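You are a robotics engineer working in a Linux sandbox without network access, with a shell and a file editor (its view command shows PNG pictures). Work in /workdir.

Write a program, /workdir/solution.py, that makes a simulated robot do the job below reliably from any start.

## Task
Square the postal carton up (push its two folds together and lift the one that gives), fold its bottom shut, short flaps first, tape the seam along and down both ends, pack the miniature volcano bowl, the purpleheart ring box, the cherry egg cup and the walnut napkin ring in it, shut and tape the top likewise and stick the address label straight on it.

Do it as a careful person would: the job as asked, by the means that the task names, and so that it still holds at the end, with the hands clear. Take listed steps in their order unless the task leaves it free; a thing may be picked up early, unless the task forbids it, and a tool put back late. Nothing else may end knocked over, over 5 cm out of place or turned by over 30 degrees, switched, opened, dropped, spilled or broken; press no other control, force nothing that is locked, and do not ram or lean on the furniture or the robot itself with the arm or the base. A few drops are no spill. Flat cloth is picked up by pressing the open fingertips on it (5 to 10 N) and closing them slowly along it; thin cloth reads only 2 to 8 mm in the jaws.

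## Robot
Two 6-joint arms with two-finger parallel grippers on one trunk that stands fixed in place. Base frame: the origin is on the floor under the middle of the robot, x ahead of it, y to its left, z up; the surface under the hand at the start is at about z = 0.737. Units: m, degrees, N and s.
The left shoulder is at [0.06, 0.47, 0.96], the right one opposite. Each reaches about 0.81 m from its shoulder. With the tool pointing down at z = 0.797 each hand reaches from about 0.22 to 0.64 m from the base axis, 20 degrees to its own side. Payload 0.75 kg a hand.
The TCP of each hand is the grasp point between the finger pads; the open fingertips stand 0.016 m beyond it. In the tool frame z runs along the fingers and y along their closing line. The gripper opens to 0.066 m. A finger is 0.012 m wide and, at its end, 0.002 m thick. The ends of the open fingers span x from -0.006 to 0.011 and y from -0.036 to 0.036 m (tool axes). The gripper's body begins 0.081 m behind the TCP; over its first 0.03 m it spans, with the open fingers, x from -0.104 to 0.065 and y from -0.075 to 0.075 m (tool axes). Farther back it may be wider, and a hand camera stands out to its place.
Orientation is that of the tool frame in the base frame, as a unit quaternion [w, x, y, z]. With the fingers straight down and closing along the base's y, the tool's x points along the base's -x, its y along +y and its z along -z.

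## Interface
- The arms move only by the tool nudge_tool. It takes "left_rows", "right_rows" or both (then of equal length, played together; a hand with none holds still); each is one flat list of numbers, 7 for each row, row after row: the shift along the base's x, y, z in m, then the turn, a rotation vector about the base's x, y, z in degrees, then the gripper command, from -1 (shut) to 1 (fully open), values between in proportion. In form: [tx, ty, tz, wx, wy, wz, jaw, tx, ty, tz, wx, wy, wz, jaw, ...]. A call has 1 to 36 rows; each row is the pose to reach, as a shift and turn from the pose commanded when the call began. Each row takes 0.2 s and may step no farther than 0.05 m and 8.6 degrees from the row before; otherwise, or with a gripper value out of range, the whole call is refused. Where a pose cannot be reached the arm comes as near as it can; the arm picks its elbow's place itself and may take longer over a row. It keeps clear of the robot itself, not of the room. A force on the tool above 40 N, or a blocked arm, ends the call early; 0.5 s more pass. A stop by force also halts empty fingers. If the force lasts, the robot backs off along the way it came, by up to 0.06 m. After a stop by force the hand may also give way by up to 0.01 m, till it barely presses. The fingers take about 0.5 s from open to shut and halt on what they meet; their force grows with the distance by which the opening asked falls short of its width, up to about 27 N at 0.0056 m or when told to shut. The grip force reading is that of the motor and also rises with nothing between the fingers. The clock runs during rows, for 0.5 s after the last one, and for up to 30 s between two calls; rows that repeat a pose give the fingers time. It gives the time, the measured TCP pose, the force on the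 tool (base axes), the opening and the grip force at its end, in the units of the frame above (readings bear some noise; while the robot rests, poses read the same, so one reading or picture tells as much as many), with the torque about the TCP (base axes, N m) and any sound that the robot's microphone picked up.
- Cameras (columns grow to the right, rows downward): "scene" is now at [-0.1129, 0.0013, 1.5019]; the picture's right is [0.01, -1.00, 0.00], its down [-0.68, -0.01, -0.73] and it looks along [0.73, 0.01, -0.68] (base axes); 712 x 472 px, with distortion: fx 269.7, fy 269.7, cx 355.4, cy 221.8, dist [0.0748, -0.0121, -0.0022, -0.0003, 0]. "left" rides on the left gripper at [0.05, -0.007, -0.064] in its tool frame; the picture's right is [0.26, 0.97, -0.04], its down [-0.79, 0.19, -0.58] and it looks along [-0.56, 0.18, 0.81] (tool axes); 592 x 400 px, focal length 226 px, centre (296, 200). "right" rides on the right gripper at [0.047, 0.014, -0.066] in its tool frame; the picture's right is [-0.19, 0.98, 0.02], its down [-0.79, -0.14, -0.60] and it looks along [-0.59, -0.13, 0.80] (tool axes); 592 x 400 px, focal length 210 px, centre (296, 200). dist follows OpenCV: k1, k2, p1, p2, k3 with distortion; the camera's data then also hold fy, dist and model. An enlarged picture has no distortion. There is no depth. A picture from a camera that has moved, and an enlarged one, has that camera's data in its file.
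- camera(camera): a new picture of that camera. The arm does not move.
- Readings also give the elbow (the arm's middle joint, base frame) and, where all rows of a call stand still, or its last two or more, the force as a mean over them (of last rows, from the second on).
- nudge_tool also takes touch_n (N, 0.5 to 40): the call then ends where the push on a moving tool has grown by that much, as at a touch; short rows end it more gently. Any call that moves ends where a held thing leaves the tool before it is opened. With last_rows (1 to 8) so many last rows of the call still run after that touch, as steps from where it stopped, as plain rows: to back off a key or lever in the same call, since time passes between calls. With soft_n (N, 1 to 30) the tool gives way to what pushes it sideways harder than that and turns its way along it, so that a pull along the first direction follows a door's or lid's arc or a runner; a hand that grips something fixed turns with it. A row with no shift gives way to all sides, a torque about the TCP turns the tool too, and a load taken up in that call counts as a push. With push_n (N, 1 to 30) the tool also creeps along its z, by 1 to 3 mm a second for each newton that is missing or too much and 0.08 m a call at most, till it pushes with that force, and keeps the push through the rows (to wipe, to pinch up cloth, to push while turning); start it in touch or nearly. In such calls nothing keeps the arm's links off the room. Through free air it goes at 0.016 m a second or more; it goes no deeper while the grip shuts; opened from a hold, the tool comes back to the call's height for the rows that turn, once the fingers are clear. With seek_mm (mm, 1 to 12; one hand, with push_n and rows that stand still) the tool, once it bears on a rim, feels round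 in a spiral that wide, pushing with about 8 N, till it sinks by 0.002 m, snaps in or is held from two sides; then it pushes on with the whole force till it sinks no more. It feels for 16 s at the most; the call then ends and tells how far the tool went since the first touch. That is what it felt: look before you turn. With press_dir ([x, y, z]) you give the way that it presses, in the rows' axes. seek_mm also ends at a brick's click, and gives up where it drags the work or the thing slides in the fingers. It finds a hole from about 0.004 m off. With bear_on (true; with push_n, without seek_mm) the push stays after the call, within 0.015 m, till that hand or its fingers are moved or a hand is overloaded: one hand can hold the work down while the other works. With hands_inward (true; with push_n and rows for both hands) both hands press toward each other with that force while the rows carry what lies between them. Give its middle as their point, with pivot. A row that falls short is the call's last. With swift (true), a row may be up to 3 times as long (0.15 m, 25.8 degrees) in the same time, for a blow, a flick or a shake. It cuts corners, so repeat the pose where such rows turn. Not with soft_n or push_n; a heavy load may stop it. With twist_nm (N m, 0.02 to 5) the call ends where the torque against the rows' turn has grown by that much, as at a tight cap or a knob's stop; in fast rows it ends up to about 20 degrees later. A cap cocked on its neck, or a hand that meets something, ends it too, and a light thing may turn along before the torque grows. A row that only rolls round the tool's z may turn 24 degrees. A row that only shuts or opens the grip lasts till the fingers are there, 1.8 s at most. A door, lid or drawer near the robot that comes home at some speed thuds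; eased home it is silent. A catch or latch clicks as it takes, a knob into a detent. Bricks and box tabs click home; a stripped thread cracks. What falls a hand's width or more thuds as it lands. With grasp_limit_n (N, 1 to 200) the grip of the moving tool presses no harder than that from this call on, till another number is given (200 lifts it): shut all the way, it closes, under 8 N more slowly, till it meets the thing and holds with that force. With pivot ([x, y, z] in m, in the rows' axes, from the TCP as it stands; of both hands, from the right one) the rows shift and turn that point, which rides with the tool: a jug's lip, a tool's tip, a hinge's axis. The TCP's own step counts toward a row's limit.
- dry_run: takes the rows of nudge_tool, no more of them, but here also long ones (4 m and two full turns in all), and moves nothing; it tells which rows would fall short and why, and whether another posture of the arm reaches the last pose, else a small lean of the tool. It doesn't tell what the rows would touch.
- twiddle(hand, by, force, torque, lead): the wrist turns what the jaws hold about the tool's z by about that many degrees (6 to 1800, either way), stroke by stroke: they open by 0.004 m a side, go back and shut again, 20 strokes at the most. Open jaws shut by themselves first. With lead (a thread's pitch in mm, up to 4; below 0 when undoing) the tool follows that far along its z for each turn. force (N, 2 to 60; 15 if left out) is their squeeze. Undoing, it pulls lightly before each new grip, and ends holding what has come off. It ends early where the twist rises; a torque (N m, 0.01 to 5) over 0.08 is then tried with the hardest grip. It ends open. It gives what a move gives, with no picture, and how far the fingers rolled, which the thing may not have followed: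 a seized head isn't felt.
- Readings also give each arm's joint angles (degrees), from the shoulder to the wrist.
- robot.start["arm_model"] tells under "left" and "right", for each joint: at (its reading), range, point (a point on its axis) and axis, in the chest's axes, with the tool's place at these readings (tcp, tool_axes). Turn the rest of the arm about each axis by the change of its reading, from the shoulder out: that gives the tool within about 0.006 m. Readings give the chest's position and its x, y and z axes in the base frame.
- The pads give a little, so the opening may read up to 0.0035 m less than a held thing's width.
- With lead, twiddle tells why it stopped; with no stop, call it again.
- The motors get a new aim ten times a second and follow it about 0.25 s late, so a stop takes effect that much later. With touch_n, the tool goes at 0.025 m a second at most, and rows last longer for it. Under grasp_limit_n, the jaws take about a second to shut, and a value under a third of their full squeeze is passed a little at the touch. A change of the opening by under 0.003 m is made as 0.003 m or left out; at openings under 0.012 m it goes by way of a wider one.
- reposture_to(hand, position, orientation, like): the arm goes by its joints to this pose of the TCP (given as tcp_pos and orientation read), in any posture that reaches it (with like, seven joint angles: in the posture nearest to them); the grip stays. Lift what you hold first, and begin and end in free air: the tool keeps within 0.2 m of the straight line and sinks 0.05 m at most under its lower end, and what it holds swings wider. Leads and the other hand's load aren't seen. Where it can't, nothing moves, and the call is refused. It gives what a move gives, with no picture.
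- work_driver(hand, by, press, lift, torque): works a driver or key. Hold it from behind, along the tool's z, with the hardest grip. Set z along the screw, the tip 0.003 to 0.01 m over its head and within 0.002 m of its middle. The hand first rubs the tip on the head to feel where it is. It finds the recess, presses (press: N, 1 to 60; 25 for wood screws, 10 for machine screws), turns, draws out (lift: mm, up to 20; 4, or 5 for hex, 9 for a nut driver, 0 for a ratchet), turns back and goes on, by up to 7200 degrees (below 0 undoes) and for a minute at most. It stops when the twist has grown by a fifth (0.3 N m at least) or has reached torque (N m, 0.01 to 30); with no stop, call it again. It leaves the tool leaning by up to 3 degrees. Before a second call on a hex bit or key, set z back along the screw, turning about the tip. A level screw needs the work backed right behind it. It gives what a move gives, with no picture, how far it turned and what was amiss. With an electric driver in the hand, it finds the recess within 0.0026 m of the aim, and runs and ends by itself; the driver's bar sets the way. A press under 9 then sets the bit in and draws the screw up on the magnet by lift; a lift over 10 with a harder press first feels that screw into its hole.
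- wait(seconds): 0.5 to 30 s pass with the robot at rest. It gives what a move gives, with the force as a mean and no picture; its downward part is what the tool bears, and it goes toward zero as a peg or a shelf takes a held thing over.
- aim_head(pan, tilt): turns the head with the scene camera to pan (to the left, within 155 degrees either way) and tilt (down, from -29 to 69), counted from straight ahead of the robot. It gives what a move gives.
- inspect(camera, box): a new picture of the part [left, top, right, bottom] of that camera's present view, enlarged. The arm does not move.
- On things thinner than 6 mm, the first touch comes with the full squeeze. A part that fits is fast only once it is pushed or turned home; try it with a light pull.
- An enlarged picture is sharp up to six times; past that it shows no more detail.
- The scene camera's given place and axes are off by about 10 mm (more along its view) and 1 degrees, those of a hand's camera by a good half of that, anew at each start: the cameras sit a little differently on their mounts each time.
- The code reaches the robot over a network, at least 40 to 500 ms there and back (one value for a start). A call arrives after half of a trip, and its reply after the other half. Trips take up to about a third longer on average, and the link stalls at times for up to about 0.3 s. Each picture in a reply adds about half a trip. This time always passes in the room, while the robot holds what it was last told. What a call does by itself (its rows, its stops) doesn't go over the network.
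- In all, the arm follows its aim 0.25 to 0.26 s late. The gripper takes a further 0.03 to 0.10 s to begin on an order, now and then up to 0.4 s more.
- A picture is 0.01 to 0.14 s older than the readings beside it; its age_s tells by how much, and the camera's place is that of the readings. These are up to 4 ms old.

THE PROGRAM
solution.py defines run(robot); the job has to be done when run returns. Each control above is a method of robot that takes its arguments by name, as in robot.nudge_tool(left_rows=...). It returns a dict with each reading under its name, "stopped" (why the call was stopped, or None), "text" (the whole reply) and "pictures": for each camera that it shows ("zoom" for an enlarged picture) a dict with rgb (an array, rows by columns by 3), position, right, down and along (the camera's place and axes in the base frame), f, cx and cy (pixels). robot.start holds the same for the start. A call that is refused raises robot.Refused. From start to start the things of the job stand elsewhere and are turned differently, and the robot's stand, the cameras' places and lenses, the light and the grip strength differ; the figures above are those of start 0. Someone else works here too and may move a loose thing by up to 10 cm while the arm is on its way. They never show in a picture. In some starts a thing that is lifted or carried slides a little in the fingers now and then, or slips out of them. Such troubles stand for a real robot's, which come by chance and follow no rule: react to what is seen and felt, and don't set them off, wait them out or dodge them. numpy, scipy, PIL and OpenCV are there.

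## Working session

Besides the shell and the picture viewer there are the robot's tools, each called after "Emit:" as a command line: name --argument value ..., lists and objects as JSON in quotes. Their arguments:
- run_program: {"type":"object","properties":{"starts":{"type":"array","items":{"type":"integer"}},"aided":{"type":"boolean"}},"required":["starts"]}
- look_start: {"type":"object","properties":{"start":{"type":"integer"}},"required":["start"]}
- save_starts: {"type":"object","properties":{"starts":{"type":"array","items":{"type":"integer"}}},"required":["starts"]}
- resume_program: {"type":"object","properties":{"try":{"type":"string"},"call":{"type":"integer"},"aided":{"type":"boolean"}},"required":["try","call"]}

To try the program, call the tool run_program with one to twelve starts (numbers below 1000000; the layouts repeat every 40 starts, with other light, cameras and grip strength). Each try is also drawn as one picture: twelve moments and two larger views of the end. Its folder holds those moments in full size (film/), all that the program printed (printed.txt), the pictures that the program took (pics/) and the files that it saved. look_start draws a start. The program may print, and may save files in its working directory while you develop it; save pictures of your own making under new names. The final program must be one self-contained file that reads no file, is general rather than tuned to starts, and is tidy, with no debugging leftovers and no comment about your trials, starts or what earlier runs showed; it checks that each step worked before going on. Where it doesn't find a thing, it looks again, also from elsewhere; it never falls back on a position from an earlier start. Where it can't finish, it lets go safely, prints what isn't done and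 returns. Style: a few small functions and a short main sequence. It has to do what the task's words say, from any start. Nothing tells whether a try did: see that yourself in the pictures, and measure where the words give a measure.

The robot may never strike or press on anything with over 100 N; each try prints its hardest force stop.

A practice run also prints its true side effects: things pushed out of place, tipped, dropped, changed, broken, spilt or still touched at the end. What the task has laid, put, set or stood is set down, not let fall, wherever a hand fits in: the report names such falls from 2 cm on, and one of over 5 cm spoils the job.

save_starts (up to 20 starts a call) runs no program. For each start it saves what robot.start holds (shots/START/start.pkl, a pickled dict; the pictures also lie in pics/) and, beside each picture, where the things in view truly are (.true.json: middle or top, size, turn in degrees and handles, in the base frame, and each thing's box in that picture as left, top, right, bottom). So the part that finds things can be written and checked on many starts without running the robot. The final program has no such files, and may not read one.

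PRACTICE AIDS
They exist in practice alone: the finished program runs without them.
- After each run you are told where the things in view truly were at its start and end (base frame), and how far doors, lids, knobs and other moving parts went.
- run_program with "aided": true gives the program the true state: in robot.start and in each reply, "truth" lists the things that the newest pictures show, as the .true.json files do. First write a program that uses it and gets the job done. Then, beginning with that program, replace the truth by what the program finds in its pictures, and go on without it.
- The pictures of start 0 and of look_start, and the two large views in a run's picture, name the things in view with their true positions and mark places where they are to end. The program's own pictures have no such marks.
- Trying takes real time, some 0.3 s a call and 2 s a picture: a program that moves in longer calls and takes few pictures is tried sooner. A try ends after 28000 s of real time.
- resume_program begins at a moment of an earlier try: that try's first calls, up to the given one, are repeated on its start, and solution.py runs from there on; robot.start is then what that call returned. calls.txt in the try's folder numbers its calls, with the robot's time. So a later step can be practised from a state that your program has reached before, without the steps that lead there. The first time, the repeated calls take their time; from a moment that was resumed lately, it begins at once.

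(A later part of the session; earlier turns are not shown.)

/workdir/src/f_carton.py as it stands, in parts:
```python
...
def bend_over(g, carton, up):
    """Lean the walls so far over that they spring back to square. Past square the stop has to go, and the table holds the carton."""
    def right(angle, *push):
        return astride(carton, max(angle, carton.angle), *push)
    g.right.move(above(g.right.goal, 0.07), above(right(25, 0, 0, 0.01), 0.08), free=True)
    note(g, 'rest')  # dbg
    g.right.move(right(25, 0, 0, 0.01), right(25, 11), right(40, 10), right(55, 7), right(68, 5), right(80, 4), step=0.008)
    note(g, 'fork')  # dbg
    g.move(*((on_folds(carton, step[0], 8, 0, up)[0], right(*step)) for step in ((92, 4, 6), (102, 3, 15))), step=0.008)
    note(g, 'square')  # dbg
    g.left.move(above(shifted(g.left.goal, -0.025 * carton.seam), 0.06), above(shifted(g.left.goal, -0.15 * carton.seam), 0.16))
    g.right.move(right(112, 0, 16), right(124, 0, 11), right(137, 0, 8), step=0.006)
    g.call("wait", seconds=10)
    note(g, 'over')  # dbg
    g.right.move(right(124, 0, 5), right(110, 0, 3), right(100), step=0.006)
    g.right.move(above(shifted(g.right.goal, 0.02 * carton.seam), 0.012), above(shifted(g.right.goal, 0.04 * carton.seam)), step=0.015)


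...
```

Emit:
run_program --starts '[11,23,41,21,56,3]' --aided true

```text
start 11: the program ran to its end; ended at 424 s after 241 calls; force stops 0; side effects: none; picture: runs/097_start11/film.png
truly, at the start (base frame, m): miniature volcano bowl middle [0.407, 0.194, 0.75], turned -32.0 degrees; postal carton inside top [0.457, -0.085, 0.818], turned -111.0 degrees; purpleheart ring box middle [0.321, -0.002, 0.759], turned 169.0 degrees; cherry egg cup middle [0.407, 0.093, 0.759], turned -57.0 degrees; walnut napkin ring middle [0.47, 0.09, 0.755], turned -8.0 degrees; address label middle [0.586, 0.148, 0.815], turned -89.0 degrees; postal carton back bottom flap middle [0.363, -0.21, 0.751], turned to 0.0 degrees (shut 90.0, open 0.0); postal carton back wall middle [0.446, -0.241, 0.751], turned to 178.0 degrees (shut 90.0, open 0.0); postal carton front bottom flap middle [0.416, -0.07, 0.742], turned to 0.0 degrees (shut 90.0, open 0.0); postal carton left bottom flap middle [0.43, -0.043, 0.748], turned to 0.0 degrees (shut 90.0, open 0.0); jaw screw middle [0.384, 0.27, 0.774], turned -166.0 degrees; postal carton left wall middle [0.509, -0.073, 0.748], turned to 2.0 degrees (shut 90.0, open 0.0); postal carton back top flap middle [0.529, -0.272, 0.751], turned to 0.0 degrees (shut 90.0, open 0.0); postal carton front top flap middle [0.582, -0.132, 0.742], turned to 0.0 degrees (shut 90.0, open 0.0); postal carton left top flap middle [0.589, -0.102, 0.748], turned to 0.0 degrees (shut 90.0, open 0.0); screw rack middle [0.473, 0.292, 0.758], turned -76.0 degrees
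truly, at the end (base frame, m): postal carton middle [0.374, -0.098, 0.742], turned -89.0 degrees; miniature volcano bowl middle [0.407, 0.194, 0.75], turned -32.0 degrees; postal carton inside top [0.329, -0.099, 0.818], turned -89.0 degrees; purpleheart ring box middle [0.303, 0.255, 0.759], turned -130.0 degrees; cherry egg cup middle [0.48, 0.172, 0.759], turned -57.0 degrees; walnut napkin ring middle [0.47, 0.09, 0.755], turned -8.0 degrees; address label middle [0.586, 0.148, 0.815], turned -89.0 degrees; dovetail jaw middle [0.336, 0.55, 0.753], turned -9.0 degrees; jaw screw middle [0.384, 0.27, 0.774], turned -166.0 degrees; dovetail jaw middle [0.328, 0.625, 0.753], turned 121.0 degrees; dovetail jaw middle [0.403, 0.631, 0.753], turned 147.0 degrees; red hex key middle [0.571, 0.315, 0.797], turned -76.0 degrees; screw rack middle [0.473, 0.292, 0.758], turned -76.0 degrees; postal carton right wall middle [0.376, -0.202, 0.819], turned to 92.2 degrees (shut 90.0, open 0.0); postal carton right top flap middle [0.46, -0.2, 0.819], turned to -0.0 degrees (shut 90.0, open 0.0); red tape gun middle [0.559, -0.409, 0.769], turned -5.0 degrees
truly, parts that move: postal carton back bottom flap turns from 90 (shut) to 0 (open) degrees: 0 at the start, 0 to 0 on the way, 0 at the end; postal carton back wall turns from 90 (shut) to 0 (open) degrees: 178 at the start, 45 to 178 on the way, 87.8 at the end; postal carton front bottom flap turns from 90 (shut) to 0 (open) degrees: 0 at the start, 0 to 0.3 on the way, 0.3 at the end; postal carton left bottom flap turns from 90 (shut) to 0 (open) degrees: 0 at the start, 0 to 0 on the way, 0 at the end; postal carton left wall turns from 90 (shut) to 0 (open) degrees: 2 at the start, 2 to 135 on the way, 92.2 at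 the end; postal carton back top flap turns from 90 (shut) to 0 (open) degrees: 0 at the start, 0 to 0 on the way, 0 at the end; postal carton front top flap turns from 90 (shut) to 0 (open) degrees: 0 at the start, 0 to 1.1 on the way, 1.1 at the end; postal carton left top flap turns from 90 (shut) to 0 (open) degrees: 0 at the start, 0 to 0 on the way, 0 at the end

start 23: the program ran to its end; ended at 311 s after 188 calls; force stops 0; side effects: none; picture: runs/097_start23/film.png
truly, at the start (base frame, m): postal carton middle [0.464, -0.086, 0.748], turned -92.0 degrees; miniature volcano bowl middle [0.308, 0.203, 0.757], turned 6.0 degrees; postal carton inside top [0.42, -0.085, 0.825], turned -92.0 degrees; purpleheart ring box middle [0.367, 0.11, 0.767], turned -79.0 degrees; cherry egg cup middle [0.395, 0.184, 0.767], turned 90.0 degrees; walnut napkin ring middle [0.436, 0.104, 0.762], turned -62.0 degrees; address label middle [0.56, 0.132, 0.821], turned -82.0 degrees; jaw screw middle [0.415, 0.323, 0.78], turned 167.0 degrees; jaw screw middle [0.37, 0.333, 0.78], turned 167.0 degrees; red hex key middle [0.557, 0.29, 0.803], turned -103.0 degrees; jaw screw middle [0.459, 0.313, 0.78], turned 167.0 degrees; postal carton front bottom flap middle [0.376, -0.083, 0.748], turned to 0.0 degrees (shut 90.0, open 0.0); postal carton left bottom flap middle [0.381, -0.053, 0.754], turned to 0.0 degrees (shut 90.0, open 0.0); postal carton back bottom flap middle [0.37, -0.233, 0.757], turned to 0.0 degrees (shut 90.0, open 0.0); jaw screw middle [0.504, 0.302, 0.78], turned 167.0 degrees; screw rack middle [0.459, 0.313, 0.765], turned -103.0 degrees
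truly, at the end (base frame, m): postal carton middle [0.375, -0.146, 0.748], turned -90.0 degrees; miniature volcano bowl middle [0.308, 0.203, 0.757], turned 6.0 degrees; purpleheart ring box middle [0.286, 0.281, 0.767], turned -78.0 degrees; cherry egg cup middle [0.395, 0.184, 0.767], turned 90.0 degrees; walnut napkin ring middle [0.436, 0.104, 0.762], turned -62.0 degrees; address label middle [0.56, 0.132, 0.821], turned -82.0 degrees; jaw screw middle [0.37, 0.333, 0.78], turned 167.0 degrees; dovetail jaw middle [0.396, 0.516, 0.76], turned -32.0 degrees; jaw screw middle [0.415, 0.323, 0.78], turned 167.0 degrees; jaw screw middle [0.459, 0.313, 0.78], turned 167.0 degrees; dovetail jaw middle [0.356, 0.635, 0.76], turned 125.0 degrees; screw rack middle [0.459, 0.313, 0.765], turned -103.0 degrees; postal carton right wall middle [0.376, -0.25, 0.825], turned to 92.2 degrees (shut 90.0, open 0.0); jaw screw middle [0.504, 0.302, 0.78], turned 167.0 degrees; postal carton right top flap middle [0.461, -0.25, 0.825], turned to -0.0 degrees (shut 90.0, open 0.0); red hex key middle [0.557, 0.29, 0.803], turned -103.0 degrees
truly, parts that move: postal carton front bottom flap turns from 90 (shut) to 0 (open) degrees: 0 at the start, 0 to 0.1 on the way, 0.1 at the end; postal carton left bottom flap turns from 90 (shut) to 0 (open) degrees: 0 at the start, 0 to 0 on the way, -0 at the end; postal carton back bottom flap turns from 90 (shut) to 0 (open) degrees: 0 at the start, 0 to 0 on the way, 0 at the end; postal carton left wall turns from 90 (shut) to 0 (open) degrees: 2 at the start, 2 to 135 on the way, 92.2 at the end; postal carton left top flap turns from 90 (shut) to 0 (open) degrees: 0 at the start, 0 to 0 on the way, -0 at the end; postal carton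 front top flap turns from 90 (shut) to 0 (open) degrees: 0 at the start, 0 to 1.2 on the way, 1.2 at the end; postal carton back wall turns from 90 (shut) to 0 (open) degrees: 178 at the start, 45 to 178 on the way, 87.8 at the end; postal carton back top flap turns from 90 (shut) to 0 (open) degrees: 0 at the start, 0 to 0 on the way, 0 at the end

start 41: the program ran to its end; ended at 366 s after 216 calls; force stops 0; side effects: none; picture: runs/097_start41/film.png
truly, at the start (base frame, m): postal carton middle [0.474, -0.066, 0.744], turned -71.0 degrees; miniature volcano bowl middle [0.3, 0.241, 0.752], turned -43.0 degrees; postal carton inside top [0.432, -0.081, 0.821], turned -71.0 degrees; purpleheart ring box middle [0.323, 0.156, 0.764], turned -64.0 degrees; cherry egg cup middle [0.391, 0.23, 0.762], turned -84.0 degrees; walnut napkin ring middle [0.425, 0.111, 0.758], turned -93.0 degrees; address label middle [0.563, 0.174, 0.818], turned -98.0 degrees; red hex key middle [0.541, 0.32, 0.799], turned -100.0 degrees; jaw screw middle [0.397, 0.346, 0.776], turned 170.0 degrees; jaw screw middle [0.443, 0.338, 0.776], turned 170.0 degrees; jaw screw middle [0.352, 0.354, 0.776], turned 170.0 degrees; jaw screw middle [0.488, 0.329, 0.776], turned 170.0 degrees; screw rack middle [0.443, 0.338, 0.761], turned -100.0 degrees; label feeder middle [0.589, 0.171, 0.78], turned -98.0 degrees; postal carton left bottom flap middle [0.384, -0.066, 0.751], turned to 0.0 degrees (shut 90.0, open 0.0); postal carton front bottom flap middle [0.39, -0.096, 0.744], turned to 0.0 degrees (shut 90.0, open 0.0)
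truly, at the end (base frame, m): postal carton middle [0.356, -0.06, 0.744], turned -88.0 degrees; miniature volcano bowl middle [0.3, 0.241, 0.752], turned -43.0 degrees; purpleheart ring box middle [0.447, 0.193, 0.764], turned -64.0 degrees; cherry egg cup middle [0.391, 0.23, 0.762], turned -84.0 degrees; walnut napkin ring middle [0.351, 0.287, 0.758], turned 8.0 degrees; address label middle [0.563, 0.174, 0.818], turned -98.0 degrees; jaw screw middle [0.352, 0.354, 0.776], turned 170.0 degrees; jaw screw middle [0.397, 0.346, 0.776], turned 170.0 degrees; jaw screw middle [0.443, 0.338, 0.776], turned 170.0 degrees; dovetail jaw middle [0.319, 0.596, 0.756], turned 93.0 degrees; dovetail jaw middle [0.415, 0.542, 0.756], turned 11.0 degrees; screw rack middle [0.443, 0.338, 0.761], turned -100.0 degrees; red hex key middle [0.541, 0.32, 0.799], turned -100.0 degrees; jaw screw middle [0.488, 0.329, 0.776], turned 170.0 degrees; dovetail jaw middle [0.443, 0.669, 0.756], turned 93.0 degrees; red tape gun middle [0.505, -0.379, 0.771], turned -14.0 degrees
truly, parts that move: postal carton left bottom flap turns from 90 (shut) to 0 (open) degrees: 0 at the start, 0 to 0 on the way, 0 at the end; postal carton front bottom flap turns from 90 (shut) to 0 (open) degrees: 0 at the start, 0 to 0.5 on the way, 0.5 at the end; postal carton left wall turns from 90 (shut) to 0 (open) degrees: 2 at the start, 2 to 135 on the way, 92.3 at the end; postal carton left top flap turns from 90 (shut) to 0 (open) degrees: 0 at the start, 0 to 0 on the way, 0 at the end; postal carton front top flap turns from 90 (shut) to 0 (open) degrees: 0 at the start, 0 to 1.1 on the way, 1.1 at the end; postal carton back wall turns from 90 (shut) to 0 (open) degrees: 178 at the start,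 45 to 178 on the way, 87.7 at the end; postal carton back bottom flap turns from 90 (shut) to 0 (open) degrees: 0 at the start, 0 to 0 on the way, 0 at the end; postal carton back top flap turns from 90 (shut) to 0 (open) degrees: 0 at the start, 0 to 0 on the way, 0 at the end

start 21: the program ran to its end; ended at 588 s after 268 calls; force stops 0; side effects: none; picture: runs/097_start21/film.png
truly, at the start (base frame, m): miniature volcano bowl middle [0.426, 0.099, 0.757], turned -28.0 degrees; postal carton inside top [0.433, -0.088, 0.824], turned -108.0 degrees; purpleheart ring box middle [0.46, 0.173, 0.765], turned 175.0 degrees; cherry egg cup middle [0.355, 0.101, 0.766], turned 122.0 degrees; walnut napkin ring middle [0.495, 0.107, 0.762], turned -97.0 degrees; address label middle [0.614, 0.147, 0.821], turned -106.0 degrees; jaw screw middle [0.414, 0.252, 0.78], turned -152.0 degrees; jaw screw middle [0.454, 0.273, 0.78], turned -152.0 degrees; postal carton left bottom flap middle [0.405, -0.047, 0.754], turned to 0.0 degrees (shut 90.0, open 0.0); postal carton front bottom flap middle [0.391, -0.074, 0.748], turned to 0.0 degrees (shut 90.0, open 0.0); jaw screw middle [0.495, 0.294, 0.78], turned -152.0 degrees; postal carton back bottom flap middle [0.345, -0.216, 0.757], turned to 0.0 degrees (shut 90.0, open 0.0); screw rack middle [0.495, 0.294, 0.764], turned -62.0 degrees; postal carton left wall middle [0.485, -0.073, 0.754], turned to 2.0 degrees (shut 90.0, open 0.0); jaw screw middle [0.536, 0.316, 0.78], turned -152.0 degrees; postal carton back wall middle [0.429, -0.244, 0.757], turned to 178.0 degrees (shut 90.0, open 0.0)
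truly, at the end (base frame, m): postal carton middle [0.384, -0.1, 0.748], turned -97.0 degrees; miniature volcano bowl middle [0.404, 0.181, 0.757], turned -136.0 degrees; postal carton inside top [0.34, -0.094, 0.824], turned -97.0 degrees; purpleheart ring box middle [0.46, 0.173, 0.765], turned 175.0 degrees; cherry egg cup middle [0.317, 0.185, 0.766], turned 142.0 degrees; walnut napkin ring middle [0.495, 0.107, 0.762], turned -97.0 degrees; address label middle [0.614, 0.147, 0.821], turned -106.0 degrees; dovetail jaw middle [0.41, 0.517, 0.759], turned 5.0 degrees; dovetail jaw middle [0.331, 0.588, 0.759], turned 99.0 degrees; jaw screw middle [0.414, 0.252, 0.78], turned -152.0 degrees; jaw screw middle [0.454, 0.273, 0.78], turned -152.0 degrees; jaw screw middle [0.495, 0.294, 0.78], turned -152.0 degrees; red hex key middle [0.584, 0.341, 0.803], turned -62.0 degrees; red tape gun middle [0.472, -0.449, 0.775], turned -14.0 degrees; dovetail jaw middle [0.45, 0.64, 0.759], turned 102.0 degrees; screw rack middle [0.495, 0.294, 0.764], turned -62.0 degrees
truly, parts that move: postal carton left bottom flap turns from 90 (shut) to 0 (open) degrees: 0 at the start, 0 to 0.8 on the way, 0.8 at the end; postal carton front bottom flap turns from 90 (shut) to 0 (open) degrees: 0 at the start, 0 to 0 on the way, 0 at the end; postal carton back bottom flap turns from 90 (shut) to 0 (open) degrees: 0 at the start, 0 to 0 on the way, 0 at the end; postal carton left wall turns from 90 (shut) to 0 (open) degrees: 2 at the start, 2 to 101.6 on the way, 101.6 at the end; postal carton back wall turns from 90 (shut) to 0 (open) degrees: 178 at the start, 45 to 178 on the way, 87.6 at the end; postal carton left top flap turns from 90 (shut) to 0 (open) degrees: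 0 at the start, 0 to 0 on the way, 0 at the end; postal carton front top flap turns from 90 (shut) to 0 (open) degrees: 0 at the start, 0 to 0.7 on the way, 0.7 at the end; postal carton back top flap turns from 90 (shut) to 0 (open) degrees: 0 at the start, 0 to 0 on the way, 0 at the end

start 56: the program ran to its end; ended at 351 s after 197 calls; force stops 0; side effects: none; picture: runs/097_start56/film.png
truly, at the start (base frame, m): postal carton middle [0.426, -0.13, 0.75], turned -89.0 degrees; miniature volcano bowl middle [0.274, 0.127, 0.758], turned 46.0 degrees; postal carton inside top [0.382, -0.131, 0.827], turned -89.0 degrees; purpleheart ring box middle [0.451, 0.139, 0.769], turned -168.0 degrees; cherry egg cup middle [0.277, 0.029, 0.768], turned 65.0 degrees; walnut napkin ring middle [0.365, 0.15, 0.764], turned -89.0 degrees; address label middle [0.542, 0.073, 0.823], turned -89.0 degrees; postal carton left bottom flap middle [0.341, -0.101, 0.756], turned to 0.0 degrees (shut 90.0, open 0.0); postal carton front bottom flap middle [0.338, -0.132, 0.75], turned to 0.0 degrees (shut 90.0, open 0.0); postal carton back bottom flap middle [0.341, -0.281, 0.759], turned to 0.0 degrees (shut 90.0, open 0.0); postal carton left wall middle [0.426, -0.099, 0.756], turned to 2.0 degrees (shut 90.0, open 0.0); jaw screw middle [0.334, 0.248, 0.782], turned -173.0 degrees; postal carton back wall middle [0.43, -0.279, 0.759], turned to 178.0 degrees (shut 90.0, open 0.0); jaw screw middle [0.38, 0.253, 0.782], turned -173.0 degrees; postal carton left top flap middle [0.511, -0.097, 0.756], turned to 0.0 degrees (shut 90.0, open 0.0); postal carton front top flap middle [0.515, -0.127, 0.75], turned to 0.0 degrees (shut 90.0, open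 0.0)
truly, at the end (base frame, m): postal carton middle [0.372, -0.134, 0.75], turned -95.0 degrees; miniature volcano bowl middle [0.274, 0.127, 0.758], turned 46.0 degrees; postal carton inside top [0.327, -0.131, 0.827], turned -95.0 degrees; purpleheart ring box middle [0.451, 0.139, 0.769], turned -168.0 degrees; cherry egg cup middle [0.423, 0.082, 0.768], turned 85.0 degrees; walnut napkin ring middle [0.365, 0.15, 0.764], turned -89.0 degrees; address label middle [0.542, 0.073, 0.823], turned -89.0 degrees; dovetail jaw middle [0.274, 0.479, 0.762], turned -11.0 degrees; dovetail jaw middle [0.327, 0.593, 0.762], turned 92.0 degrees; jaw screw middle [0.334, 0.248, 0.782], turned -173.0 degrees; jaw screw middle [0.38, 0.253, 0.782], turned -173.0 degrees; dovetail jaw middle [0.423, 0.579, 0.762], turned 117.0 degrees; red hex key middle [0.525, 0.27, 0.805], turned -83.0 degrees; red tape gun middle [0.449, -0.471, 0.777], turned 40.0 degrees; screw rack middle [0.425, 0.258, 0.767], turned -83.0 degrees; postal carton right top flap middle [0.448, -0.245, 0.827], turned to -0.0 degrees (shut 90.0, open 0.0)
truly, parts that move: postal carton left bottom flap turns from 90 (shut) to 0 (open) degrees: 0 at the start, 0 to 0 on the way, 0 at the end; postal carton front bottom flap turns from 90 (shut) to 0 (open) degrees: 0 at the start, 0 to 1.3 on the way, 1.3 at the end; postal carton back bottom flap turns from 90 (shut) to 0 (open) degrees: 0 at the start, 0 to 0 on the way, 0 at the end; postal carton left wall turns from 90 (shut) to 0 (open) degrees: 2 at the start, 2 to 103.2 on the way, 103.2 at the end; postal carton back wall turns from 90 (shut) to 0 (open) degrees: 178 at the start, 45 to 178 on the way, 87.7 at the end; postal carton left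 top flap turns from 90 (shut) to 0 (open) degrees: 0 at the start, 0 to 0 on the way, 0 at the end; postal carton front top flap turns from 90 (shut) to 0 (open) degrees: 0 at the start, 0 to 1.1 on the way, 1.1 at the end; postal carton back top flap turns from 90 (shut) to 0 (open) degrees: 0 at the start, -5 to 0 on the way, -1.3 at the end

start 3: the program ran to its end; ended at 361 s after 224 calls; force stops 0; side effects: none; picture: runs/097_start3/film.png
truly, at the start (base frame, m): postal carton middle [0.425, -0.178, 0.744], turned -74.0 degrees; miniature volcano bowl middle [0.326, 0.137, 0.753], turned 116.0 degrees; postal carton inside top [0.382, -0.191, 0.821], turned -74.0 degrees; purpleheart ring box middle [0.481, 0.022, 0.762], turned -69.0 degrees; cherry egg cup middle [0.405, 0.125, 0.762], turned -72.0 degrees; walnut napkin ring middle [0.384, -0.013, 0.758], turned -74.0 degrees; address label middle [0.57, 0.014, 0.817], turned -90.0 degrees; postal carton back wall middle [0.467, -0.322, 0.753], turned to 178.0 degrees (shut 90.0, open 0.0); postal carton back bottom flap middle [0.382, -0.347, 0.753], turned to 0.0 degrees (shut 90.0, open 0.0); postal carton front bottom flap middle [0.339, -0.203, 0.744], turned to 0.0 degrees (shut 90.0, open 0.0); postal carton left wall middle [0.416, -0.149, 0.75], turned to 2.0 degrees (shut 90.0, open 0.0); postal carton left bottom flap middle [0.335, -0.173, 0.75], turned to 0.0 degrees (shut 90.0, open 0.0); jaw screw middle [0.365, 0.219, 0.776], turned 173.0 degrees; postal carton back top flap middle [0.552, -0.297, 0.753], turned to 0.0 degrees (shut 90.0, open 0.0); jaw screw middle [0.41, 0.213, 0.776], turned 173.0 degrees; postal carton front top flap middle [0.51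, -0.153, 0.744], turned to 0.0 degrees (shut 90.0, open 0.0)
truly, at the end (base frame, m): postal carton middle [0.389, -0.164, 0.744], turned -86.0 degrees; miniature volcano bowl middle [0.326, 0.137, 0.753], turned 116.0 degrees; postal carton inside top [0.344, -0.167, 0.821], turned -86.0 degrees; purpleheart ring box middle [0.459, 0.08, 0.762], turned -69.0 degrees; cherry egg cup middle [0.405, 0.125, 0.762], turned -72.0 degrees; walnut napkin ring middle [0.511, 0.124, 0.758], turned -175.0 degrees; address label middle [0.57, 0.014, 0.817], turned -90.0 degrees; dovetail jaw middle [0.357, 0.405, 0.756], turned 26.0 degrees; dovetail jaw middle [0.352, 0.503, 0.756], turned 111.0 degrees; postal carton right wall middle [0.396, -0.268, 0.821], turned to 92.3 degrees (shut 90.0, open 0.0); jaw screw middle [0.365, 0.219, 0.776], turned 173.0 degrees; red tape gun middle [0.384, -0.526, 0.771], turned 11.0 degrees; postal carton right bottom flap middle [0.311, -0.273, 0.821], turned to -0.0 degrees (shut 90.0, open 0.0); postal carton right top flap middle [0.48, -0.262, 0.821], turned to -0.0 degrees (shut 90.0, open 0.0); jaw screw middle [0.41, 0.213, 0.776], turned 173.0 degrees; postal carton back wall middle [0.388, -0.158, 0.898], turned to 87.7 degrees (shut 90.0, open 0.0)
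truly, parts that move: postal carton back wall turns from 90 (shut) to 0 (open) degrees: 178 at the start, 45 to 178 on the way, 87.7 at the end; postal carton back bottom flap turns from 90 (shut) to 0 (open) degrees: 0 at the start, 0 to 0 on the way, 0 at the end; postal carton front bottom flap turns from 90 (shut) to 0 (open) degrees: 0 at the start, 0 to 0.1 on the way, 0.1 at the end; postal carton left wall turns from 90 (shut) to 0 (open) degrees: 2 at the start, 2 to 135 on the way, 92.3 at the end; postal carton left bottom flap turns from 90 (shut) to 0 (open) degrees: 0 at the start, 0 to 0 on the way, -0 at the end; postal carton back top flap turns from 90 (shut) to 0 (open) degrees: 0 at the start, 0 to 0 on the way, 0 at the end; postal carton front top flap turns from 90 (shut) to 0 (open) degrees: 0 at the start, 0 to 1.2 on the way, 1.2 at the end; postal carton left top flap turns from 90 (shut) to 0 (open) degrees: 0 at the start, 0 to 0 on the way, 0 at the end
```

```bash
cd /workdir; for d in runs/097_*; do echo "#### $d"; grep -E " (rest|fork|square|over):|FAILED|^== |  ! " $d/log.txt | cut -c1-135 | head -12; done
```

```text
#### runs/097_start11
== 0 square_up #0 call 128 t 195 cpu 21
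  229 rest: 372 -83 744 yaw -89 tilt 1 a 28  | l 5 4 2 F 1 2 4 g 66 | r -0 1 0 F 4 1 -1 g 66
  231 fork: 374 -84 747 yaw -88 tilt 1 a 76  | l 5 4 2 F -0 3 4 g 66 | r 4 -1 4 F -4 -8 5 g 66
  233 square: 374 -83 745 yaw -88 tilt 2 a 100  | l 5 5 2 F -3 9 7 g 65 | r 0 -0 4 F -4 -8 22 g 66
  237 over: 381 -92 742 yaw -88 tilt 0 a 135  | l 0 4 -3 F 3 -2 -2 g 66 | r 4 -2 6 F -4 -7 20 g 65
== 1 run #0 call 241 t 423 cpu 36
#### runs/097_start21
== 0 square_up #0 call 126 t 241 cpu 21
  201 FAILED the carton did not open @1082: 386 -92 748 yaw -93 tilt 0 a 2  | l 3 -2 5 F 5 -6 -1 g 66 | r 1 -1 -1 F 1 1 1 g 43
== 0 square_up #1 call 209 t 450 cpu 32
  256 rest: 389 -84 750 yaw -93 tilt 1 a 30  | l 7 3 5 F -0 2 2 g 66 | r -1 -0 -2 F 6 0 -1 g 66
  258 fork: 390 -86 753 yaw -92 tilt 1 a 79  | l 7 3 5 F -0 2 5 g 66 | r 3 2 6 F -4 -7 2 g 66
  260 square: 390 -86 751 yaw -93 tilt 2 a 101  | l 8 4 5 F -3 9 9 g 66 | r 2 -1 5 F -5 -8 19 g 66
  264 over: 396 -92 748 yaw -93 tilt 0 a 135  | l 2 2 -2 F 4 -2 -2 g 66 | r 6 -2 7 F -4 -6 16 g 66
== 1 run #1 call 268 t 587 cpu 37
#### runs/097_start23
== 0 square_up #0 call 123 t 179 cpu 22
  176 rest: 368 -135 750 yaw -90 tilt 1 a 29  | l 1 -0 6 F 1 1 -0 g 66 | r -0 1 -1 F 4 1 -1 g 66
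  178 fork: 371 -135 753 yaw -89 tilt 2 a 78  | l 3 1 6 F 0 3 1 g 66 | r 4 0 5 F -3 -9 5 g 66
  180 square: 372 -134 752 yaw -89 tilt 2 a 101  | l 4 2 6 F -8 12 13 g 64 | r -1 -1 4 F -8 -13 23 g 66
  184 over: 381 -141 748 yaw -90 tilt 0 a 135  | l 2 3 -0 F 3 -3 -3 g 66 | r 4 -2 7 F -6 -9 23 g 65
== 1 run #0 call 188 t 311 cpu 33
#### runs/097_start3
== 0 square_up #0 call 125 t 180 cpu 22
  212 rest: 385 -152 746 yaw -86 tilt 1 a 30  | l 5 -0 3 F 2 -3 -3 g 66 | r -2 1 -1 F 5 1 -1 g 66
  214 fork: 388 -153 749 yaw -85 tilt 1 a 79  | l 5 -0 3 F 2 -2 -1 g 66 | r 3 1 6 F -2 -4 2 g 66
  216 square: 388 -152 747 yaw -85 tilt 2 a 101  | l 5 2 3 F -2 4 6 g 66 | r 1 -1 5 F -7 -8 23 g 66
  220 over: 396 -160 744 yaw -86 tilt 0 a 135  | l 3 1 1 F 4 -3 -1 g 66 | r 6 -3 7 F -6 -8 21 g 65
== 1 run #0 call 224 t 361 cpu 37
#### runs/097_start41
== 0 square_up #0 call 129 t 190 cpu 22
  204 rest: 358 -43 746 yaw -85 tilt 1 a 29  | l 2 2 5 F -0 6 9 g 66 | r 2 -2 -2 F 4 2 -2 g 66
  206 fork: 360 -44 751 yaw -84 tilt 0 a 79  | l 2 2 5 F -2 7 9 g 66 | r 5 3 9 F -3 -8 4 g 66
  208 square: 360 -43 748 yaw -84 tilt 2 a 101  | l 3 2 5 F -4 15 11 g 66 | r 3 -0 6 F -7 -13 23 g 66
  212 over: 369 -47 744 yaw -84 tilt 0 a 135  | l -1 -2 -0 F 3 -2 -3 g 66 | r 8 0 7 F -3 -7 17 g 66
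== 1 run #0 call 216 t 366 cpu 38
#### runs/097_start56
== 0 square_up #0 call 125 t 190 cpu 22
  185 rest: 363 -119 752 yaw -89 tilt 1 a 29  | l 5 0 4 F 1 2 3 g 66 | r 1 1 1 F 5 2 -2 g 66
  187 fork: 365 -121 756 yaw -88 tilt 2 a 78  | l 4 0 4 F -1 2 4 g 66 | r 6 -2 5 F -3 -9 4 g 66
  189 square: 367 -120 753 yaw -88 tilt 2 a 101  | l 5 1 4 F -3 10 8 g 65 | r 1 -3 4 F -9 -12 25 g 66
  193 over: 377 -131 750 yaw -92 tilt 0 a 135 tb-5 | l 0 0 -2 F 5 -3 -2 g 66 | r 6 -8 6 F -7 -12 24 g 66
== 1 run #0 call 197 t 351 cpu 36
```

```bash
cd /workdir; sed -i 's/right(25, /right(24, /g' src/f_carton.py; cat src/c_vision.py src/d_things.py
```

```text
class View:
    """A camera, set right by a shift and a turn. Pixels are complex numbers: column + 1j * row."""

    def __init__(self, picture, error):
        self.f, self.middle, self.size = picture["f"], picture["cx"] + 1j * picture["cy"], np.array(picture["rgb"].shape[1::-1])
        self.given = picture["position"], np.column_stack([picture[k] for k in ("right", "down", "along")])
        self.correct(error)

    def correct(self, error):
        self.error, self.eye, self.axes = error, self.given[0] + error[:3], Rot.from_rotvec(error[3:]).as_matrix() @ self.given[1]
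        return self

    def pixel(self, points):
        d = (points - self.eye) @ self.axes
        return self.middle + self.f * (d[..., 0] + 1j * d[..., 1]) / np.maximum(d[..., 2], 0.01)

    def hull(self, points):
        pixels = self.pixel(points)
        return cv2.convexHull(np.int32(np.c_[pixels.real, pixels.imag].round()))


class Shot(View):
    """A picture with its tones (brightness, redness, yellowness) and the doubled directions of its edges."""

    def __init__(self, picture, error):
        super().__init__(picture, error)
        self.rgb = picture["rgb"]  # dbg
        light = np.log(cv2.GaussianBlur(np.float32(picture["rgb"]), (0, 0), 1) + 8)
        self.tone = light @ np.float32([[1 / 3, 1, 0.5], [1 / 3, -1, 0.5], [1 / 3, 0, -1]])
        edges = (cv2.Sobel(self.tone, -1, 1, 0) + 1j * cv2.Sobel(self.tone, -1, 0, 1)) ** 2
        edges = (edges / (np.median(np.abs(edges), (0, 1)) + 1e-6)).sum(-1)
        self.edges = np.float32(np.dstack([edges.real, edges.imag]) / (np.abs(edges) + 30)[..., None])

    def keep_white(self):
        """Keep only the edges around what is whitest."""
        white = cv2.morphologyEx(self.tone[..., 0] - self.tone[..., 2], cv2.MORPH_CLOSE, np.ones((15, 15)))
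        self.edges *= cv2.morphologyEx(np.uint8(white > np.percentile(white, 98) - 0.3), cv2.MORPH_GRADIENT, np.ones((9, 9)))[..., None]

    def blank(self, parts):
        """Drop the edges that belong to a known thing."""
        hull = self.hull(corners(parts))
        cv2.polylines(cv2.fillConvexPoly(self.edges, hull, 0), [hull], True, 0, 4)

    def matcher(self, parts, blur, hiders=()):
        """A function that tells, for sets of these parts' corners, how well their outline lies on the picture's edges."""
        a, b, t = outline(parts, self, max(3, 1.5 * blur), hiders)
        field = cv2.GaussianBlur(self.edges, (0, 0), blur)

        def match(points):
            pixels = np.complex64(self.pixel(points))
            d = pixels[:, b] - pixels[:, a] + np.float32(1e-6)
            return -(sample(field, pixels[:, a] + t * d).view(np.complex64)[..., 0] * d.conj() / d).real.mean(-1)
        return match if len(t) else lambda points: np.zeros(len(points))

    def match(self, parts, blur=1, hiders=()):
        return self.matcher(parts, blur, hiders)(corners(parts)[None])[0]


def sample(image, pixels):
    return cv2.remap(image, np.float32(pixels.real), np.float32(pixels.imag), cv2.INTER_LINEAR)


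def block(centre, edges):
    """A part is a convex body between two rings of corners. This one has three edge vectors."""
    return centre + np.array([[(-1, -1, s), (1, -1, s), (1, 1, s), (-1, 1, s)] for s in (-1, 1)]) @ np.array(edges) / 2


def turned(*profiles, at=(0, 0, 0)):
    """Round upright parts, each from the radius and height of its lower and its upper rim."""
    ring = np.array([heading(a) for a in range(0, 360, 15)])
    return [at + np.array([r0 * ring + h0 * Z, r1 * ring + h1 * Z]) for r0, h0, r1, h1 in profiles]


def corners(parts):
    return np.concatenate(parts, None).reshape(-1, 3)


def hidden(points, eye, part):
    planes = ConvexHull(part.reshape(-1, 3)).equations
    near, far = (p @ planes[:, :3].T + planes[:, 3] + 1e-4 for p in (eye, points))
    t = near / (near - far + 1e-12)
    return np.where(near > far, t, 0).max(-1) < np.minimum(np.where(near < far, t, 1).min(-1), 1)


def outline(parts, view, spacing, hiders):
    """Points on the visible edges of parts, each as the numbers of two corners and its share of the way between them."""
    points, lines, first = corners(parts), [], 0
    for low, high in parts:
        k = np.arange(len(low))
        facing = (np.cross(np.roll(low, -1, 0) - low, high - low) * (view.eye - low)).sum(-1) > 0
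        sides, rim = k[(facing != np.roll(facing, 1)) | (len(k) == 4)], np.c_[k, np.roll(k, -1)]
        lines.append(first + np.vstack([rim, rim + len(k), np.c_[sides, sides + len(k)]]))
        first += 2 * len(k)
    lines = np.vstack(lines)
    ends = np.r_[0, np.cumsum(np.abs(np.diff(view.pixel(points)[lines])))]
    t, line = np.modf(np.interp(np.arange(0.5, ends[-1], spacing), ends, range(len(ends))))
    a, b = lines[line.astype(int)].T
    points = points[a] + t[:, None] * (points[b] - points[a])
    seen = ~np.any([hidden(points, view.eye, part) for part in (*parts, *hiders)], 0)
    return a[seen], b[seen], np.float32(t[seen])


def fit(shot, model, guess, spread, blurs=(8, 4, 2, 1), hiders=()):
    """The best match of a model with a picture, and the model's numbers for it, about so far from a guess."""
    best, scatter, random = np.array(guess, float), 0, np.random.default_rng(0)
    for blur in blurs:
        parts = model(*best)
        match, points = shot.matcher(parts, blur, hiders), corners(parts)
        slopes = np.array([corners(model(*best + step)) - points for step in np.diag(spread) / 20]) * 20
        mean, scatter = np.zeros(len(best)), scatter + np.eye(len(best)) * (blur / blurs[0]) ** 2
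        for _ in range(4):
            trials = random.multivariate_normal(mean, scatter, 100 * len(best))
            doubt = 0.002 / blur * ((trials + (best - guess) / spread) ** 2).sum(1)
            elite = trials[np.argsort(doubt - match(points + np.tensordot(trials, slopes, 1)))[:6 * len(best)]]
            mean, scatter = elite.mean(0), 1.5 * np.cov(elite.T)
        best += mean * spread
    return shot.match(model(*best), 1, hiders), best


def best_of(scored):
    return max(scored, key=lambda pair: pair[0])


def search(shot, thing, area, turns):
    """The best match of a thing anywhere in an area, turned by up to so many degrees either way, and the thing there."""
    size = norm(corners(thing.shape(*thing.place[3:]))[:, :2], axis=1).max()
    grain, found = 0.002 + size / 70, []
    tiles = np.ceil(np.ptp(area, axis=1) / (0.12 + 1.3 * size)).astype(int)
    tile, blur, stride = np.ptp(area, axis=1) / tiles, grain * shot.f / norm(shot.eye - (*np.mean(area, 1), thing.table)), 200 * grain / size
    shifts = np.array(list(product(*(np.arange(-side / 2, side / 2, 1.4 * grain) for side in tile), [0])))
    for i, j, yaw in product(*map(range, tiles), np.arange(-turns, turns + 1, stride)):
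        place = np.r_[np.min(area, 1) + tile * (i + 0.5, j + 0.5), thing.place[2] + yaw, thing.place[3:]]
        parts = thing.model(*place)
        matches = shot.matcher(parts, blur)(corners(parts) + shifts[:, None])
        place[:2] += shifts[matches.argmax(), :2]
        found.append((matches.max(), *place))
    spread = (grain, grain, stride / 2, *thing.spread[3:])
    match, place = best_of(fit(shot, thing.model, guess[1:], spread, (blur, (blur + 1) / 2, 1)) for guess in sorted(found)[-5:])
    return match, thing._replace(place=place)


LONG, SHORT, WALL, FLAP, BOARD = 0.21, 0.15, 0.101, 0.075, 0.004
LEVEL = (90, 90, 90, 90)
LYING, UPRIGHT, ON_END = np.eye(3), turn(X, 90), turn(Y, 90) @ turn(X, 90)
LABEL, FEEDER = np.array([0.114, 0.076, 0.0003]), 0.075
CUP, RING, CASE, BOWL = ITEMS = "egg cup", "napkin ring", "ring box", "volcano bowl"
Kind = namedtuple("Kind", "area turns parts_mm")
KINDS = {
    "carton": Kind(((0.24, 0.62), (-0.38, 0.14)), 90, None),
    "tape gun": Kind(((0.3, 0.64), (-0.64, -0.22)), 90, [
        *turned((54, 5, 54, 53), (37, 52, 37, 53.2), (14, 53, 14, 58), at=(37, 9, 0)), *turned((12, 5, 12, 55), at=(140, -50, 0)),
        block((107, -11.7, 29), [(46, -87.5, 0), (0.3, 0, 0), (0, 0, 48)]), block((-87, -17, 29), np.diag((125, 20, 31))),
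        np.array([[(-38, -32, z), (140, -54, z), (70, 23, z), (-38, 23, z)] for z in (0.4, 3.4)])]),
    "label feeder": Kind(((0.42, 0.68), (-0.12, 0.36)), 70, [
        block(1000 * FEEDER * Z, np.diag(1000 * LABEL)), block((31, 0, 36), np.diag((108, 119, 72)))]),
    "screw rack": Kind(((0.32, 0.6), (0.1, 0.5)), 90, [
        block((0, 0, 14), np.diag((240, 60, 28))), block((100, 0, 102), np.diag((14, 70, 14)))]),
    CUP: Kind(((0.22, 0.68), (-0.2, 0.4)), 0, turned((19, 0, 19, 1.5), (19.5, 22, 23, 40.5), (20.5, 39, 20.5, 40.7))),
    RING: Kind(((0.22, 0.68), (-0.2, 0.4)), 0, turned((23, 0, 24.5, 8.5), (24, 24, 23.5, 31), (17, 30, 17, 31.2))),
    CASE: Kind(((0.22, 0.68), (-0.2, 0.4)), 0, turned((22.5, 0, 22.5, 28.5), (6, 37, 6, 37.5))),
    BOWL: Kind(((0.22, 0.68), (-0.2, 0.4)), 90, [turned((12, 0, 21, 12))[0] * (1.3, 1, 1), *turned((13, 12.2, 4.5, 21))])}


def rigid_shape(name, size=1.0):
    return [part * size / 1000 for part in KINDS[name].parts_mm]


def carton_shape(stance, base, shut, angle, *flaps):
    """Each wall with its two flaps. The carton's own axes run along its front wall, toward the flaps that move, and to the back.

    Shut flaps span the whole end, since tape hides their seam."""
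    end, parts = slope(X, angle), []
    for k, (along, middle) in enumerate(((X, -SHORT * end), (end, LONG * X), (-X, SHORT * end), (-end, -LONG * X))):
        out = np.cross(Y, along)
        middle, (length, height) = (middle + BOARD * out) / 2, (SHORT, WALL - 2 * BOARD) if k % 2 else (LONG, WALL)
        parts.append(block(middle, (length * along, height * Y, BOARD * out)))
        for side, fold, whole in ((Y, np.radians(flaps[k]), shut), (-Y, 0, base)):
            flap = -2 * middle if whole else FLAP * (side * np.cos(fold) - out * np.sin(fold))
            parts.append(block(middle + (height * side + flap) / 2, ((length - 0.006) * along, flap, BOARD * unit(np.cross(along, flap)))))
    parts = np.array(parts) @ stance.T
    return parts - parts[..., 2].min() * Z


def placed(parts, pose):
    return [part @ pose.R.T + pose.p for part in parts]


class Thing(namedtuple("Thing", "shape table place spread")):
    """Something on the table. Its place is x, y, yaw and the numbers of its shape; each is unsure by its spread."""

    def model(self, x, y, yaw, *own):
        return placed(self.shape(*own), Pose((x, y, self.table), turn(Z, yaw)))

    parts = property(lambda self: self.model(*self.place))
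    solid = property(lambda self: bounds(self.parts, self.place[2]))
    pose = property(lambda self: Pose(np.array([*self.place[:2], self.table]), turn(Z, self.place[2])))


class Carton(namedtuple("Carton", "centre yaw angle stance flaps base", defaults=(2, LYING, (0, 0, 0, 0), False))):
    """The angle is that of its walls. Upright, its flaps are the left, far, right and near one; base: those below are shut."""
    axes = property(lambda self: turn(Z, self.yaw) @ self.stance)
    upright = property(lambda self: self.stance[2, 1] > 0.5)
    seam = property(lambda self: heading(self.yaw))
    left = property(lambda self: heading(self.yaw + 90))
    rim = property(lambda self: self.centre + (WALL / 2 - 0.003) * Z)
    lid = property(lambda self: self.centre + (WALL + BOARD) / 2 * Z)


PARK = Pose(np.array([0.3, 0.45, 1.03]), DOWN), Pose(np.array([0.4, -0.45, 1.12]), DOWN)


class Worker(Rig):
    """The robot with what it has seen."""
    gun_out = pressed = False

    def __init__(self, robot):
        super().__init__(robot)
        self.table, self.things, self.matches, self.carton, self.hoped, self.attempt = 0.74, {}, {}, None, [], 0
        self.call("aim_head", pan=-10, tilt=52)
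        self.head = self.view("scene")

    def view(self, camera):
        view = View(self.call("camera", camera=camera)["pictures"][camera], np.zeros(6))
        if camera in SIDE:
            arm = getattr(self, camera)
            R = arm.R @ arm.told.R.T
            view.correct(np.r_[arm.p + R @ (view.eye - arm.told.p) - view.eye, np.radians(rotvec(R))])
        return view

    def look(self, points, border, camera="scene"):
        """An enlarged picture of some points, with a border in metres."""
        view = self.head if camera == "scene" else self.view(camera)
        pixels = view.pixel(np.reshape(points, (-1, 1, 3)) + border * np.vstack([view.axes.T, -view.axes.T]))
        box = np.clip([(pixels.real.min(), pixels.imag.min()), (pixels.real.max(), pixels.imag.max())], 0, view.size - 1)
        return Shot(self.call("inspect", camera=camera, box=[int(v) for v in box.flat])["pictures"]["zoom"], view.error)

    def look_for(self, name, points, border, camera="scene"):
        shot = self.look(points, border, camera)
        for other in self.things.keys() - {name} if name in ITEMS else ():
            shot.blank(self.things[other].parts)
        return shot

    def look_closely(self, name, guesses):
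        shot = self.look_for(name, np.vstack([corners(guess.parts) for guess in guesses]), 0.07 if name in ITEMS else 0.04)
        match, place, guess = best_of((*fit(shot, guess.model, guess.place, guess.spread), guess) for guess in guesses)
        if name == "carton" and guess.spread[-1] > 1:
            for k, doubt in zip(range(4, 8), 2 * (0.018, 0.005)):
                place[k] = max((place[k], *range(-20, 111, 10)), key=lambda fold: shot.match(
                    guess.model(*place[:k], fold, *place[k + 1:]), 3) - doubt * (fold != place[k]))
            match, place = fit(shot, guess.model, place, np.divide(guess.spread, 2), (4, 2, 1))
        return match, guess._replace(place=place)

    def see(self, name, guesses=None):
        """Look at a thing where it should be; failing that, search for it with the head and then with a hand's camera."""
        guesses, (area, turns, _) = guesses or [self.things[name]], KINDS[name]
        known, best = guesses if name in self.matches else [], self.matches.get(name, 0)
        turns = 30 if known and name == "carton" else turns
        match, thing = self.look_closely(name, known) if known else (0, None)
        if match <= 0.72 * best:
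            log('  search', name, f'{match:.2f} {best:.2f}')  # dbg
            side, ground, best = "left" if sum(area[1]) > 0 else "right", list(product(*area, [self.table])), 0
            for camera in ("scene", side):
                self.swing(*PARK)
                if camera == side:
                    self.swing(**{side: Pose(np.array([0.28, 0.2 * SIDE[side], 1.1]), DOWN)})
                shot = self.look_for(name, ground, 0.04 if name in ITEMS else 0.13, camera)
                self.swing(*PARK)
                match, thing = self.look_closely(name, [*known, best_of(search(shot, guess, area, turns) for guess in guesses)[1]])
                if match > (0.17 if name == "carton" else 0.28):
                    break
            else:
                raise Failed(f"the {name} was not found")
        seen(self, name, thing, match)  # dbg
        self.things[name], self.matches[name] = thing, max(match, best)
        return thing

    def approach(self, name, left=None, right=None):
        """Take the hands near a thing and see that it is still there."""
        before = corners(self.things[name].parts)
        self.swing(left, right)
        shifts = corners(self.see(name).parts) - before
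        if norm(shifts.mean(0)) > 0.007 or name not in ITEMS and np.abs(shifts).max() > 0.015:
            raise Failed(f"the {name} was moved")
        self.swing(left, right)

    def solids(self, *without):
        """The things seen on the table, and its crowded back and left end, as blocks."""
        found = [TABLE_BACK]
        for name, thing in self.things.items():
            if name not in without:
                found += [thing.solid] if name in (*ITEMS, "carton") else [bounds([part], thing.place[2]) for part in thing.parts]
            if name == "screw rack":
                found.append(Solid(thing.pose.p + 0.17 * thing.pose.R[:, 1], thing.pose.R[:, 0], (0.2, 0.12), 0.0, self.table + 0.07))
        return found


def lying(fold, yaw, angle=2):
    """The carton lying on its front wall, with its left fold at a point of the table."""
    return Carton(fold + (LONG * heading(yaw) + SHORT * slope(heading(yaw), angle)) / 2 + BOARD * Z, yaw, angle)


def left_fold(carton):
    return carton.centre - lying(np.zeros(3), carton.yaw, carton.angle).centre


def as_carton(thing):
    (stance, base, _), (yaw, angle, *flaps) = thing.shape.args, thing.place[2:]
    return Carton(corners(thing.parts[::3]).mean(0), yaw, max(angle, 1), stance, flaps, base)


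def as_thing(carton, table):
    shut = norm(np.subtract(carton.flaps, LEVEL)) < 1
    return Thing(partial(carton_shape, carton.stance, carton.base, shut), table, (*carton.centre[:2], carton.yaw, carton.angle, *carton.flaps),
                 (0.012, 0.012, 5, min(5, carton.angle / 3), *4 * [6 if carton.upright and not shut else 0.01]))


def see_carton(g, *cartons):
    """Look which of these states the carton is in, and just how."""
    g.swing(*PARK)
    g.carton = as_carton(g.see("carton", [as_thing(carton, g.table) for carton in cartons]))
    return g.carton


WEDGE = np.array([(3.1 + s * (5.5 + d / 4), y, 16.3 - d) for d in (0, 10, 26) for y in (0.3 + d / 26, 2.3 + 0.31 * d) for s in (1, -1)]) / 1000
SHOWN = np.array([[(0.3, 0.2, 0.9), (0.42, 0.18, 0.89), (0.44, -0.06, 0.9), (0.29, -0.08, 0.89), (0.3, 0.05, 0.97)],
                  [(0.3, -0.36, 0.9), (0.46, -0.3, 0.9), (0.44, -0.08, 0.9), (0.3, 0.05, 0.89), (0.3, -0.15, 0.97)]])
USUAL_ERRORS = np.r_[3 * [0.008], 3 * [0.015], 2 * [0.7, 0.6, 0, 0.7, 2.5, 2, 2.5, 0.004, 0.004, 0.003]]


def showing_poses(g, arm, point, random):
    """Poses of all kinds in which the head sees both open fingertips at a point."""
    for R in Rot.from_quat(random.normal(size=(3000, 4))).as_matrix():
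        pose, (across, _, along) = tip_at(point, R, OPEN), np.abs(unit(g.head.eye - point) @ R)
        if across > 0.45 and along < 0.7 and ease(arm, [pose], [TABLE._replace(top=0.86), TABLE_BACK]) > 0.8 and abs(arm.angles(pose)[4]) < 110:
            yield pose


def fingertips(arm, before, shot):
    """The pixels of the open fingertips that have come into a picture, each with its place on the hand."""
    change = shot.tone - before.tone
    dark = np.median(shot.tone[change[..., 0] < np.percentile(change[..., 0], 3)], 0)
    finger = np.sign(norm(change, axis=-1) - np.maximum(0.25, norm(shot.tone - dark, axis=-1))) * (norm(before.tone - dark, axis=-1) > 0.35)
    wedges, matches = [(WEDGE + arm.gap / 2 * Y) * (1, s, 1) for s in (1, -1)], []
    for wedge in wedges:
        end, whole = (cv2.fillConvexPoly(np.zeros_like(finger), shot.hull(arm.p + part @ arm.R.T), 1) for part in (wedge[:8], wedge))
        shape = (2 * whole - 1) * cv2.dilate(end, np.ones((19, 19)))
        matches.append(cv2.matchTemplate(np.pad(finger, 120), shape, cv2.TM_CCORR) / (np.abs(shape).sum() + 1))
    for wedge, own, other in zip(wedges, matches, matches[::-1]):
        (x, y), tip = cv2.minMaxLoc(own + cv2.dilate(other, np.ones((31, 31))))[3], wedge[:4].mean(0)
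        if own[y, x] > 0.72:
            yield shot.pixel(arm.p + arm.R @ tip) + complex(x - 120, y - 120), tip


def calibrate(g):
    """Set the head's camera and both arms right by the sight of the fingertips."""
    sights, random = [], np.random.default_rng(0)
    for arm, points in zip(g.arms, SHOWN):
        g.swing(*PARK)
        for point, before in [(point, g.look(point, 0.075)) for point in points]:
            for pose in islice(showing_poses(g, arm, point, random), 3):
                arm.swing(pose)
                shot = g.look(point, 0.075)
                sights += [(arm, arm.q, before, *found) for found in fingertips(arm, before, shot)]

    def misses(errors):
        eye, g.left.error, g.right.error = np.split(errors * USUAL_ERRORS, (6, 16))
        d = np.array([(view.correct(eye).pixel(*placed([tip], arm.pose(q))) - pixel) / view.f for arm, q, view, pixel, tip in sights])
        return np.r_[1000 * d.real, 1000 * d.imag, errors]
    errors = least_squares(misses, least_squares(misses, np.zeros(26), loss="soft_l1").x, loss="cauchy", f_scale=2).x
    r = np.abs(misses(errors)[:-26])  # dbg
    eye, g.left.error, g.right.error = np.split(errors * USUAL_ERRORS, (6, 16))
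    g.head.correct(eye)
    log('calib', len(sights), f'{np.median(r):.2f} {np.percentile(r, 90):.1f} |', fmt(eye * 1000), *('| ' + fmt(a.error * np.r_[7 * [10], 3 * [1000]]) for a in g.arms))  # dbg


def near_edge(g):
    """The line, as x for y, at which the head sees the dark floor give way to the table."""
    y, lines = np.linspace(-0.05, 0.3, 80), list(product(np.arange(-0.16, 0.17, 0.02), np.arange(0.19, 0.33, 0.003)))
    points = np.array([np.c_[np.polyval(line, y), y, 0 * y + g.table] for line in lines])
    shot = g.look(points[:, ::79], 0.03)
    far, near = (sample(shot.tone, shot.pixel(points + shift * X)) for shift in (0.004, -0.004))
    return lines[(far - near).sum((1, 2)).argmax()]


def find_one(g, names):
    """Search for the first of some things. Items look alike from afar, so a close look tells which one it has found."""
    def guess(name, place):
        own = (1,) if name in ITEMS else ()
        return [Thing(partial(rigid_shape, name), g.table, (*place[:3], *own), (0.005, 0.005, 5, *np.multiply(own, 0.04)))]
    place = g.see(names[0], guess(names[0], (0, 0, 0))).place
    if names[0] in ITEMS and names[1:]:
        del g.things[names[0]], g.matches[names[0]]
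        match, thing, name = best_of((*g.look_closely(name, guess(name, place)), name) for name in names)
        g.things[name], g.matches[name] = thing, match


def survey(g):
    """Find the table's height by a touch on the flat carton, and then every thing."""
    calibrate(g)
    flat = see_carton(g, Carton(np.zeros(3), -90), Carton(np.zeros(3), 90))
    touch = tip_at(flat.centre + 0.03 * Z, tool_axes(slope(heading(40), -80), -X), SHUT)
    g.right.swing(above(touch, 0.04))
    g.right.move(touch, free=True)
    feel_down(g.right, 0.05)
    g.table = g.right.tip[2] - 0.0132
    g.right.move(above(touch, 0.04))
    g.swing(*(pose._replace(jaw=OPEN) for pose in PARK))
    see_carton(g, flat)
    while missing := [name for name in KINDS if name not in g.things]:
        find_one(g, missing)
    g.gun_home, g.edge = g.things["tape gun"].pose, near_edge(g)
    log('table edge', fmt(V(np.polyval(g.edge, 0.1) * 1000, g.edge[0] * 57)))  # dbg
```

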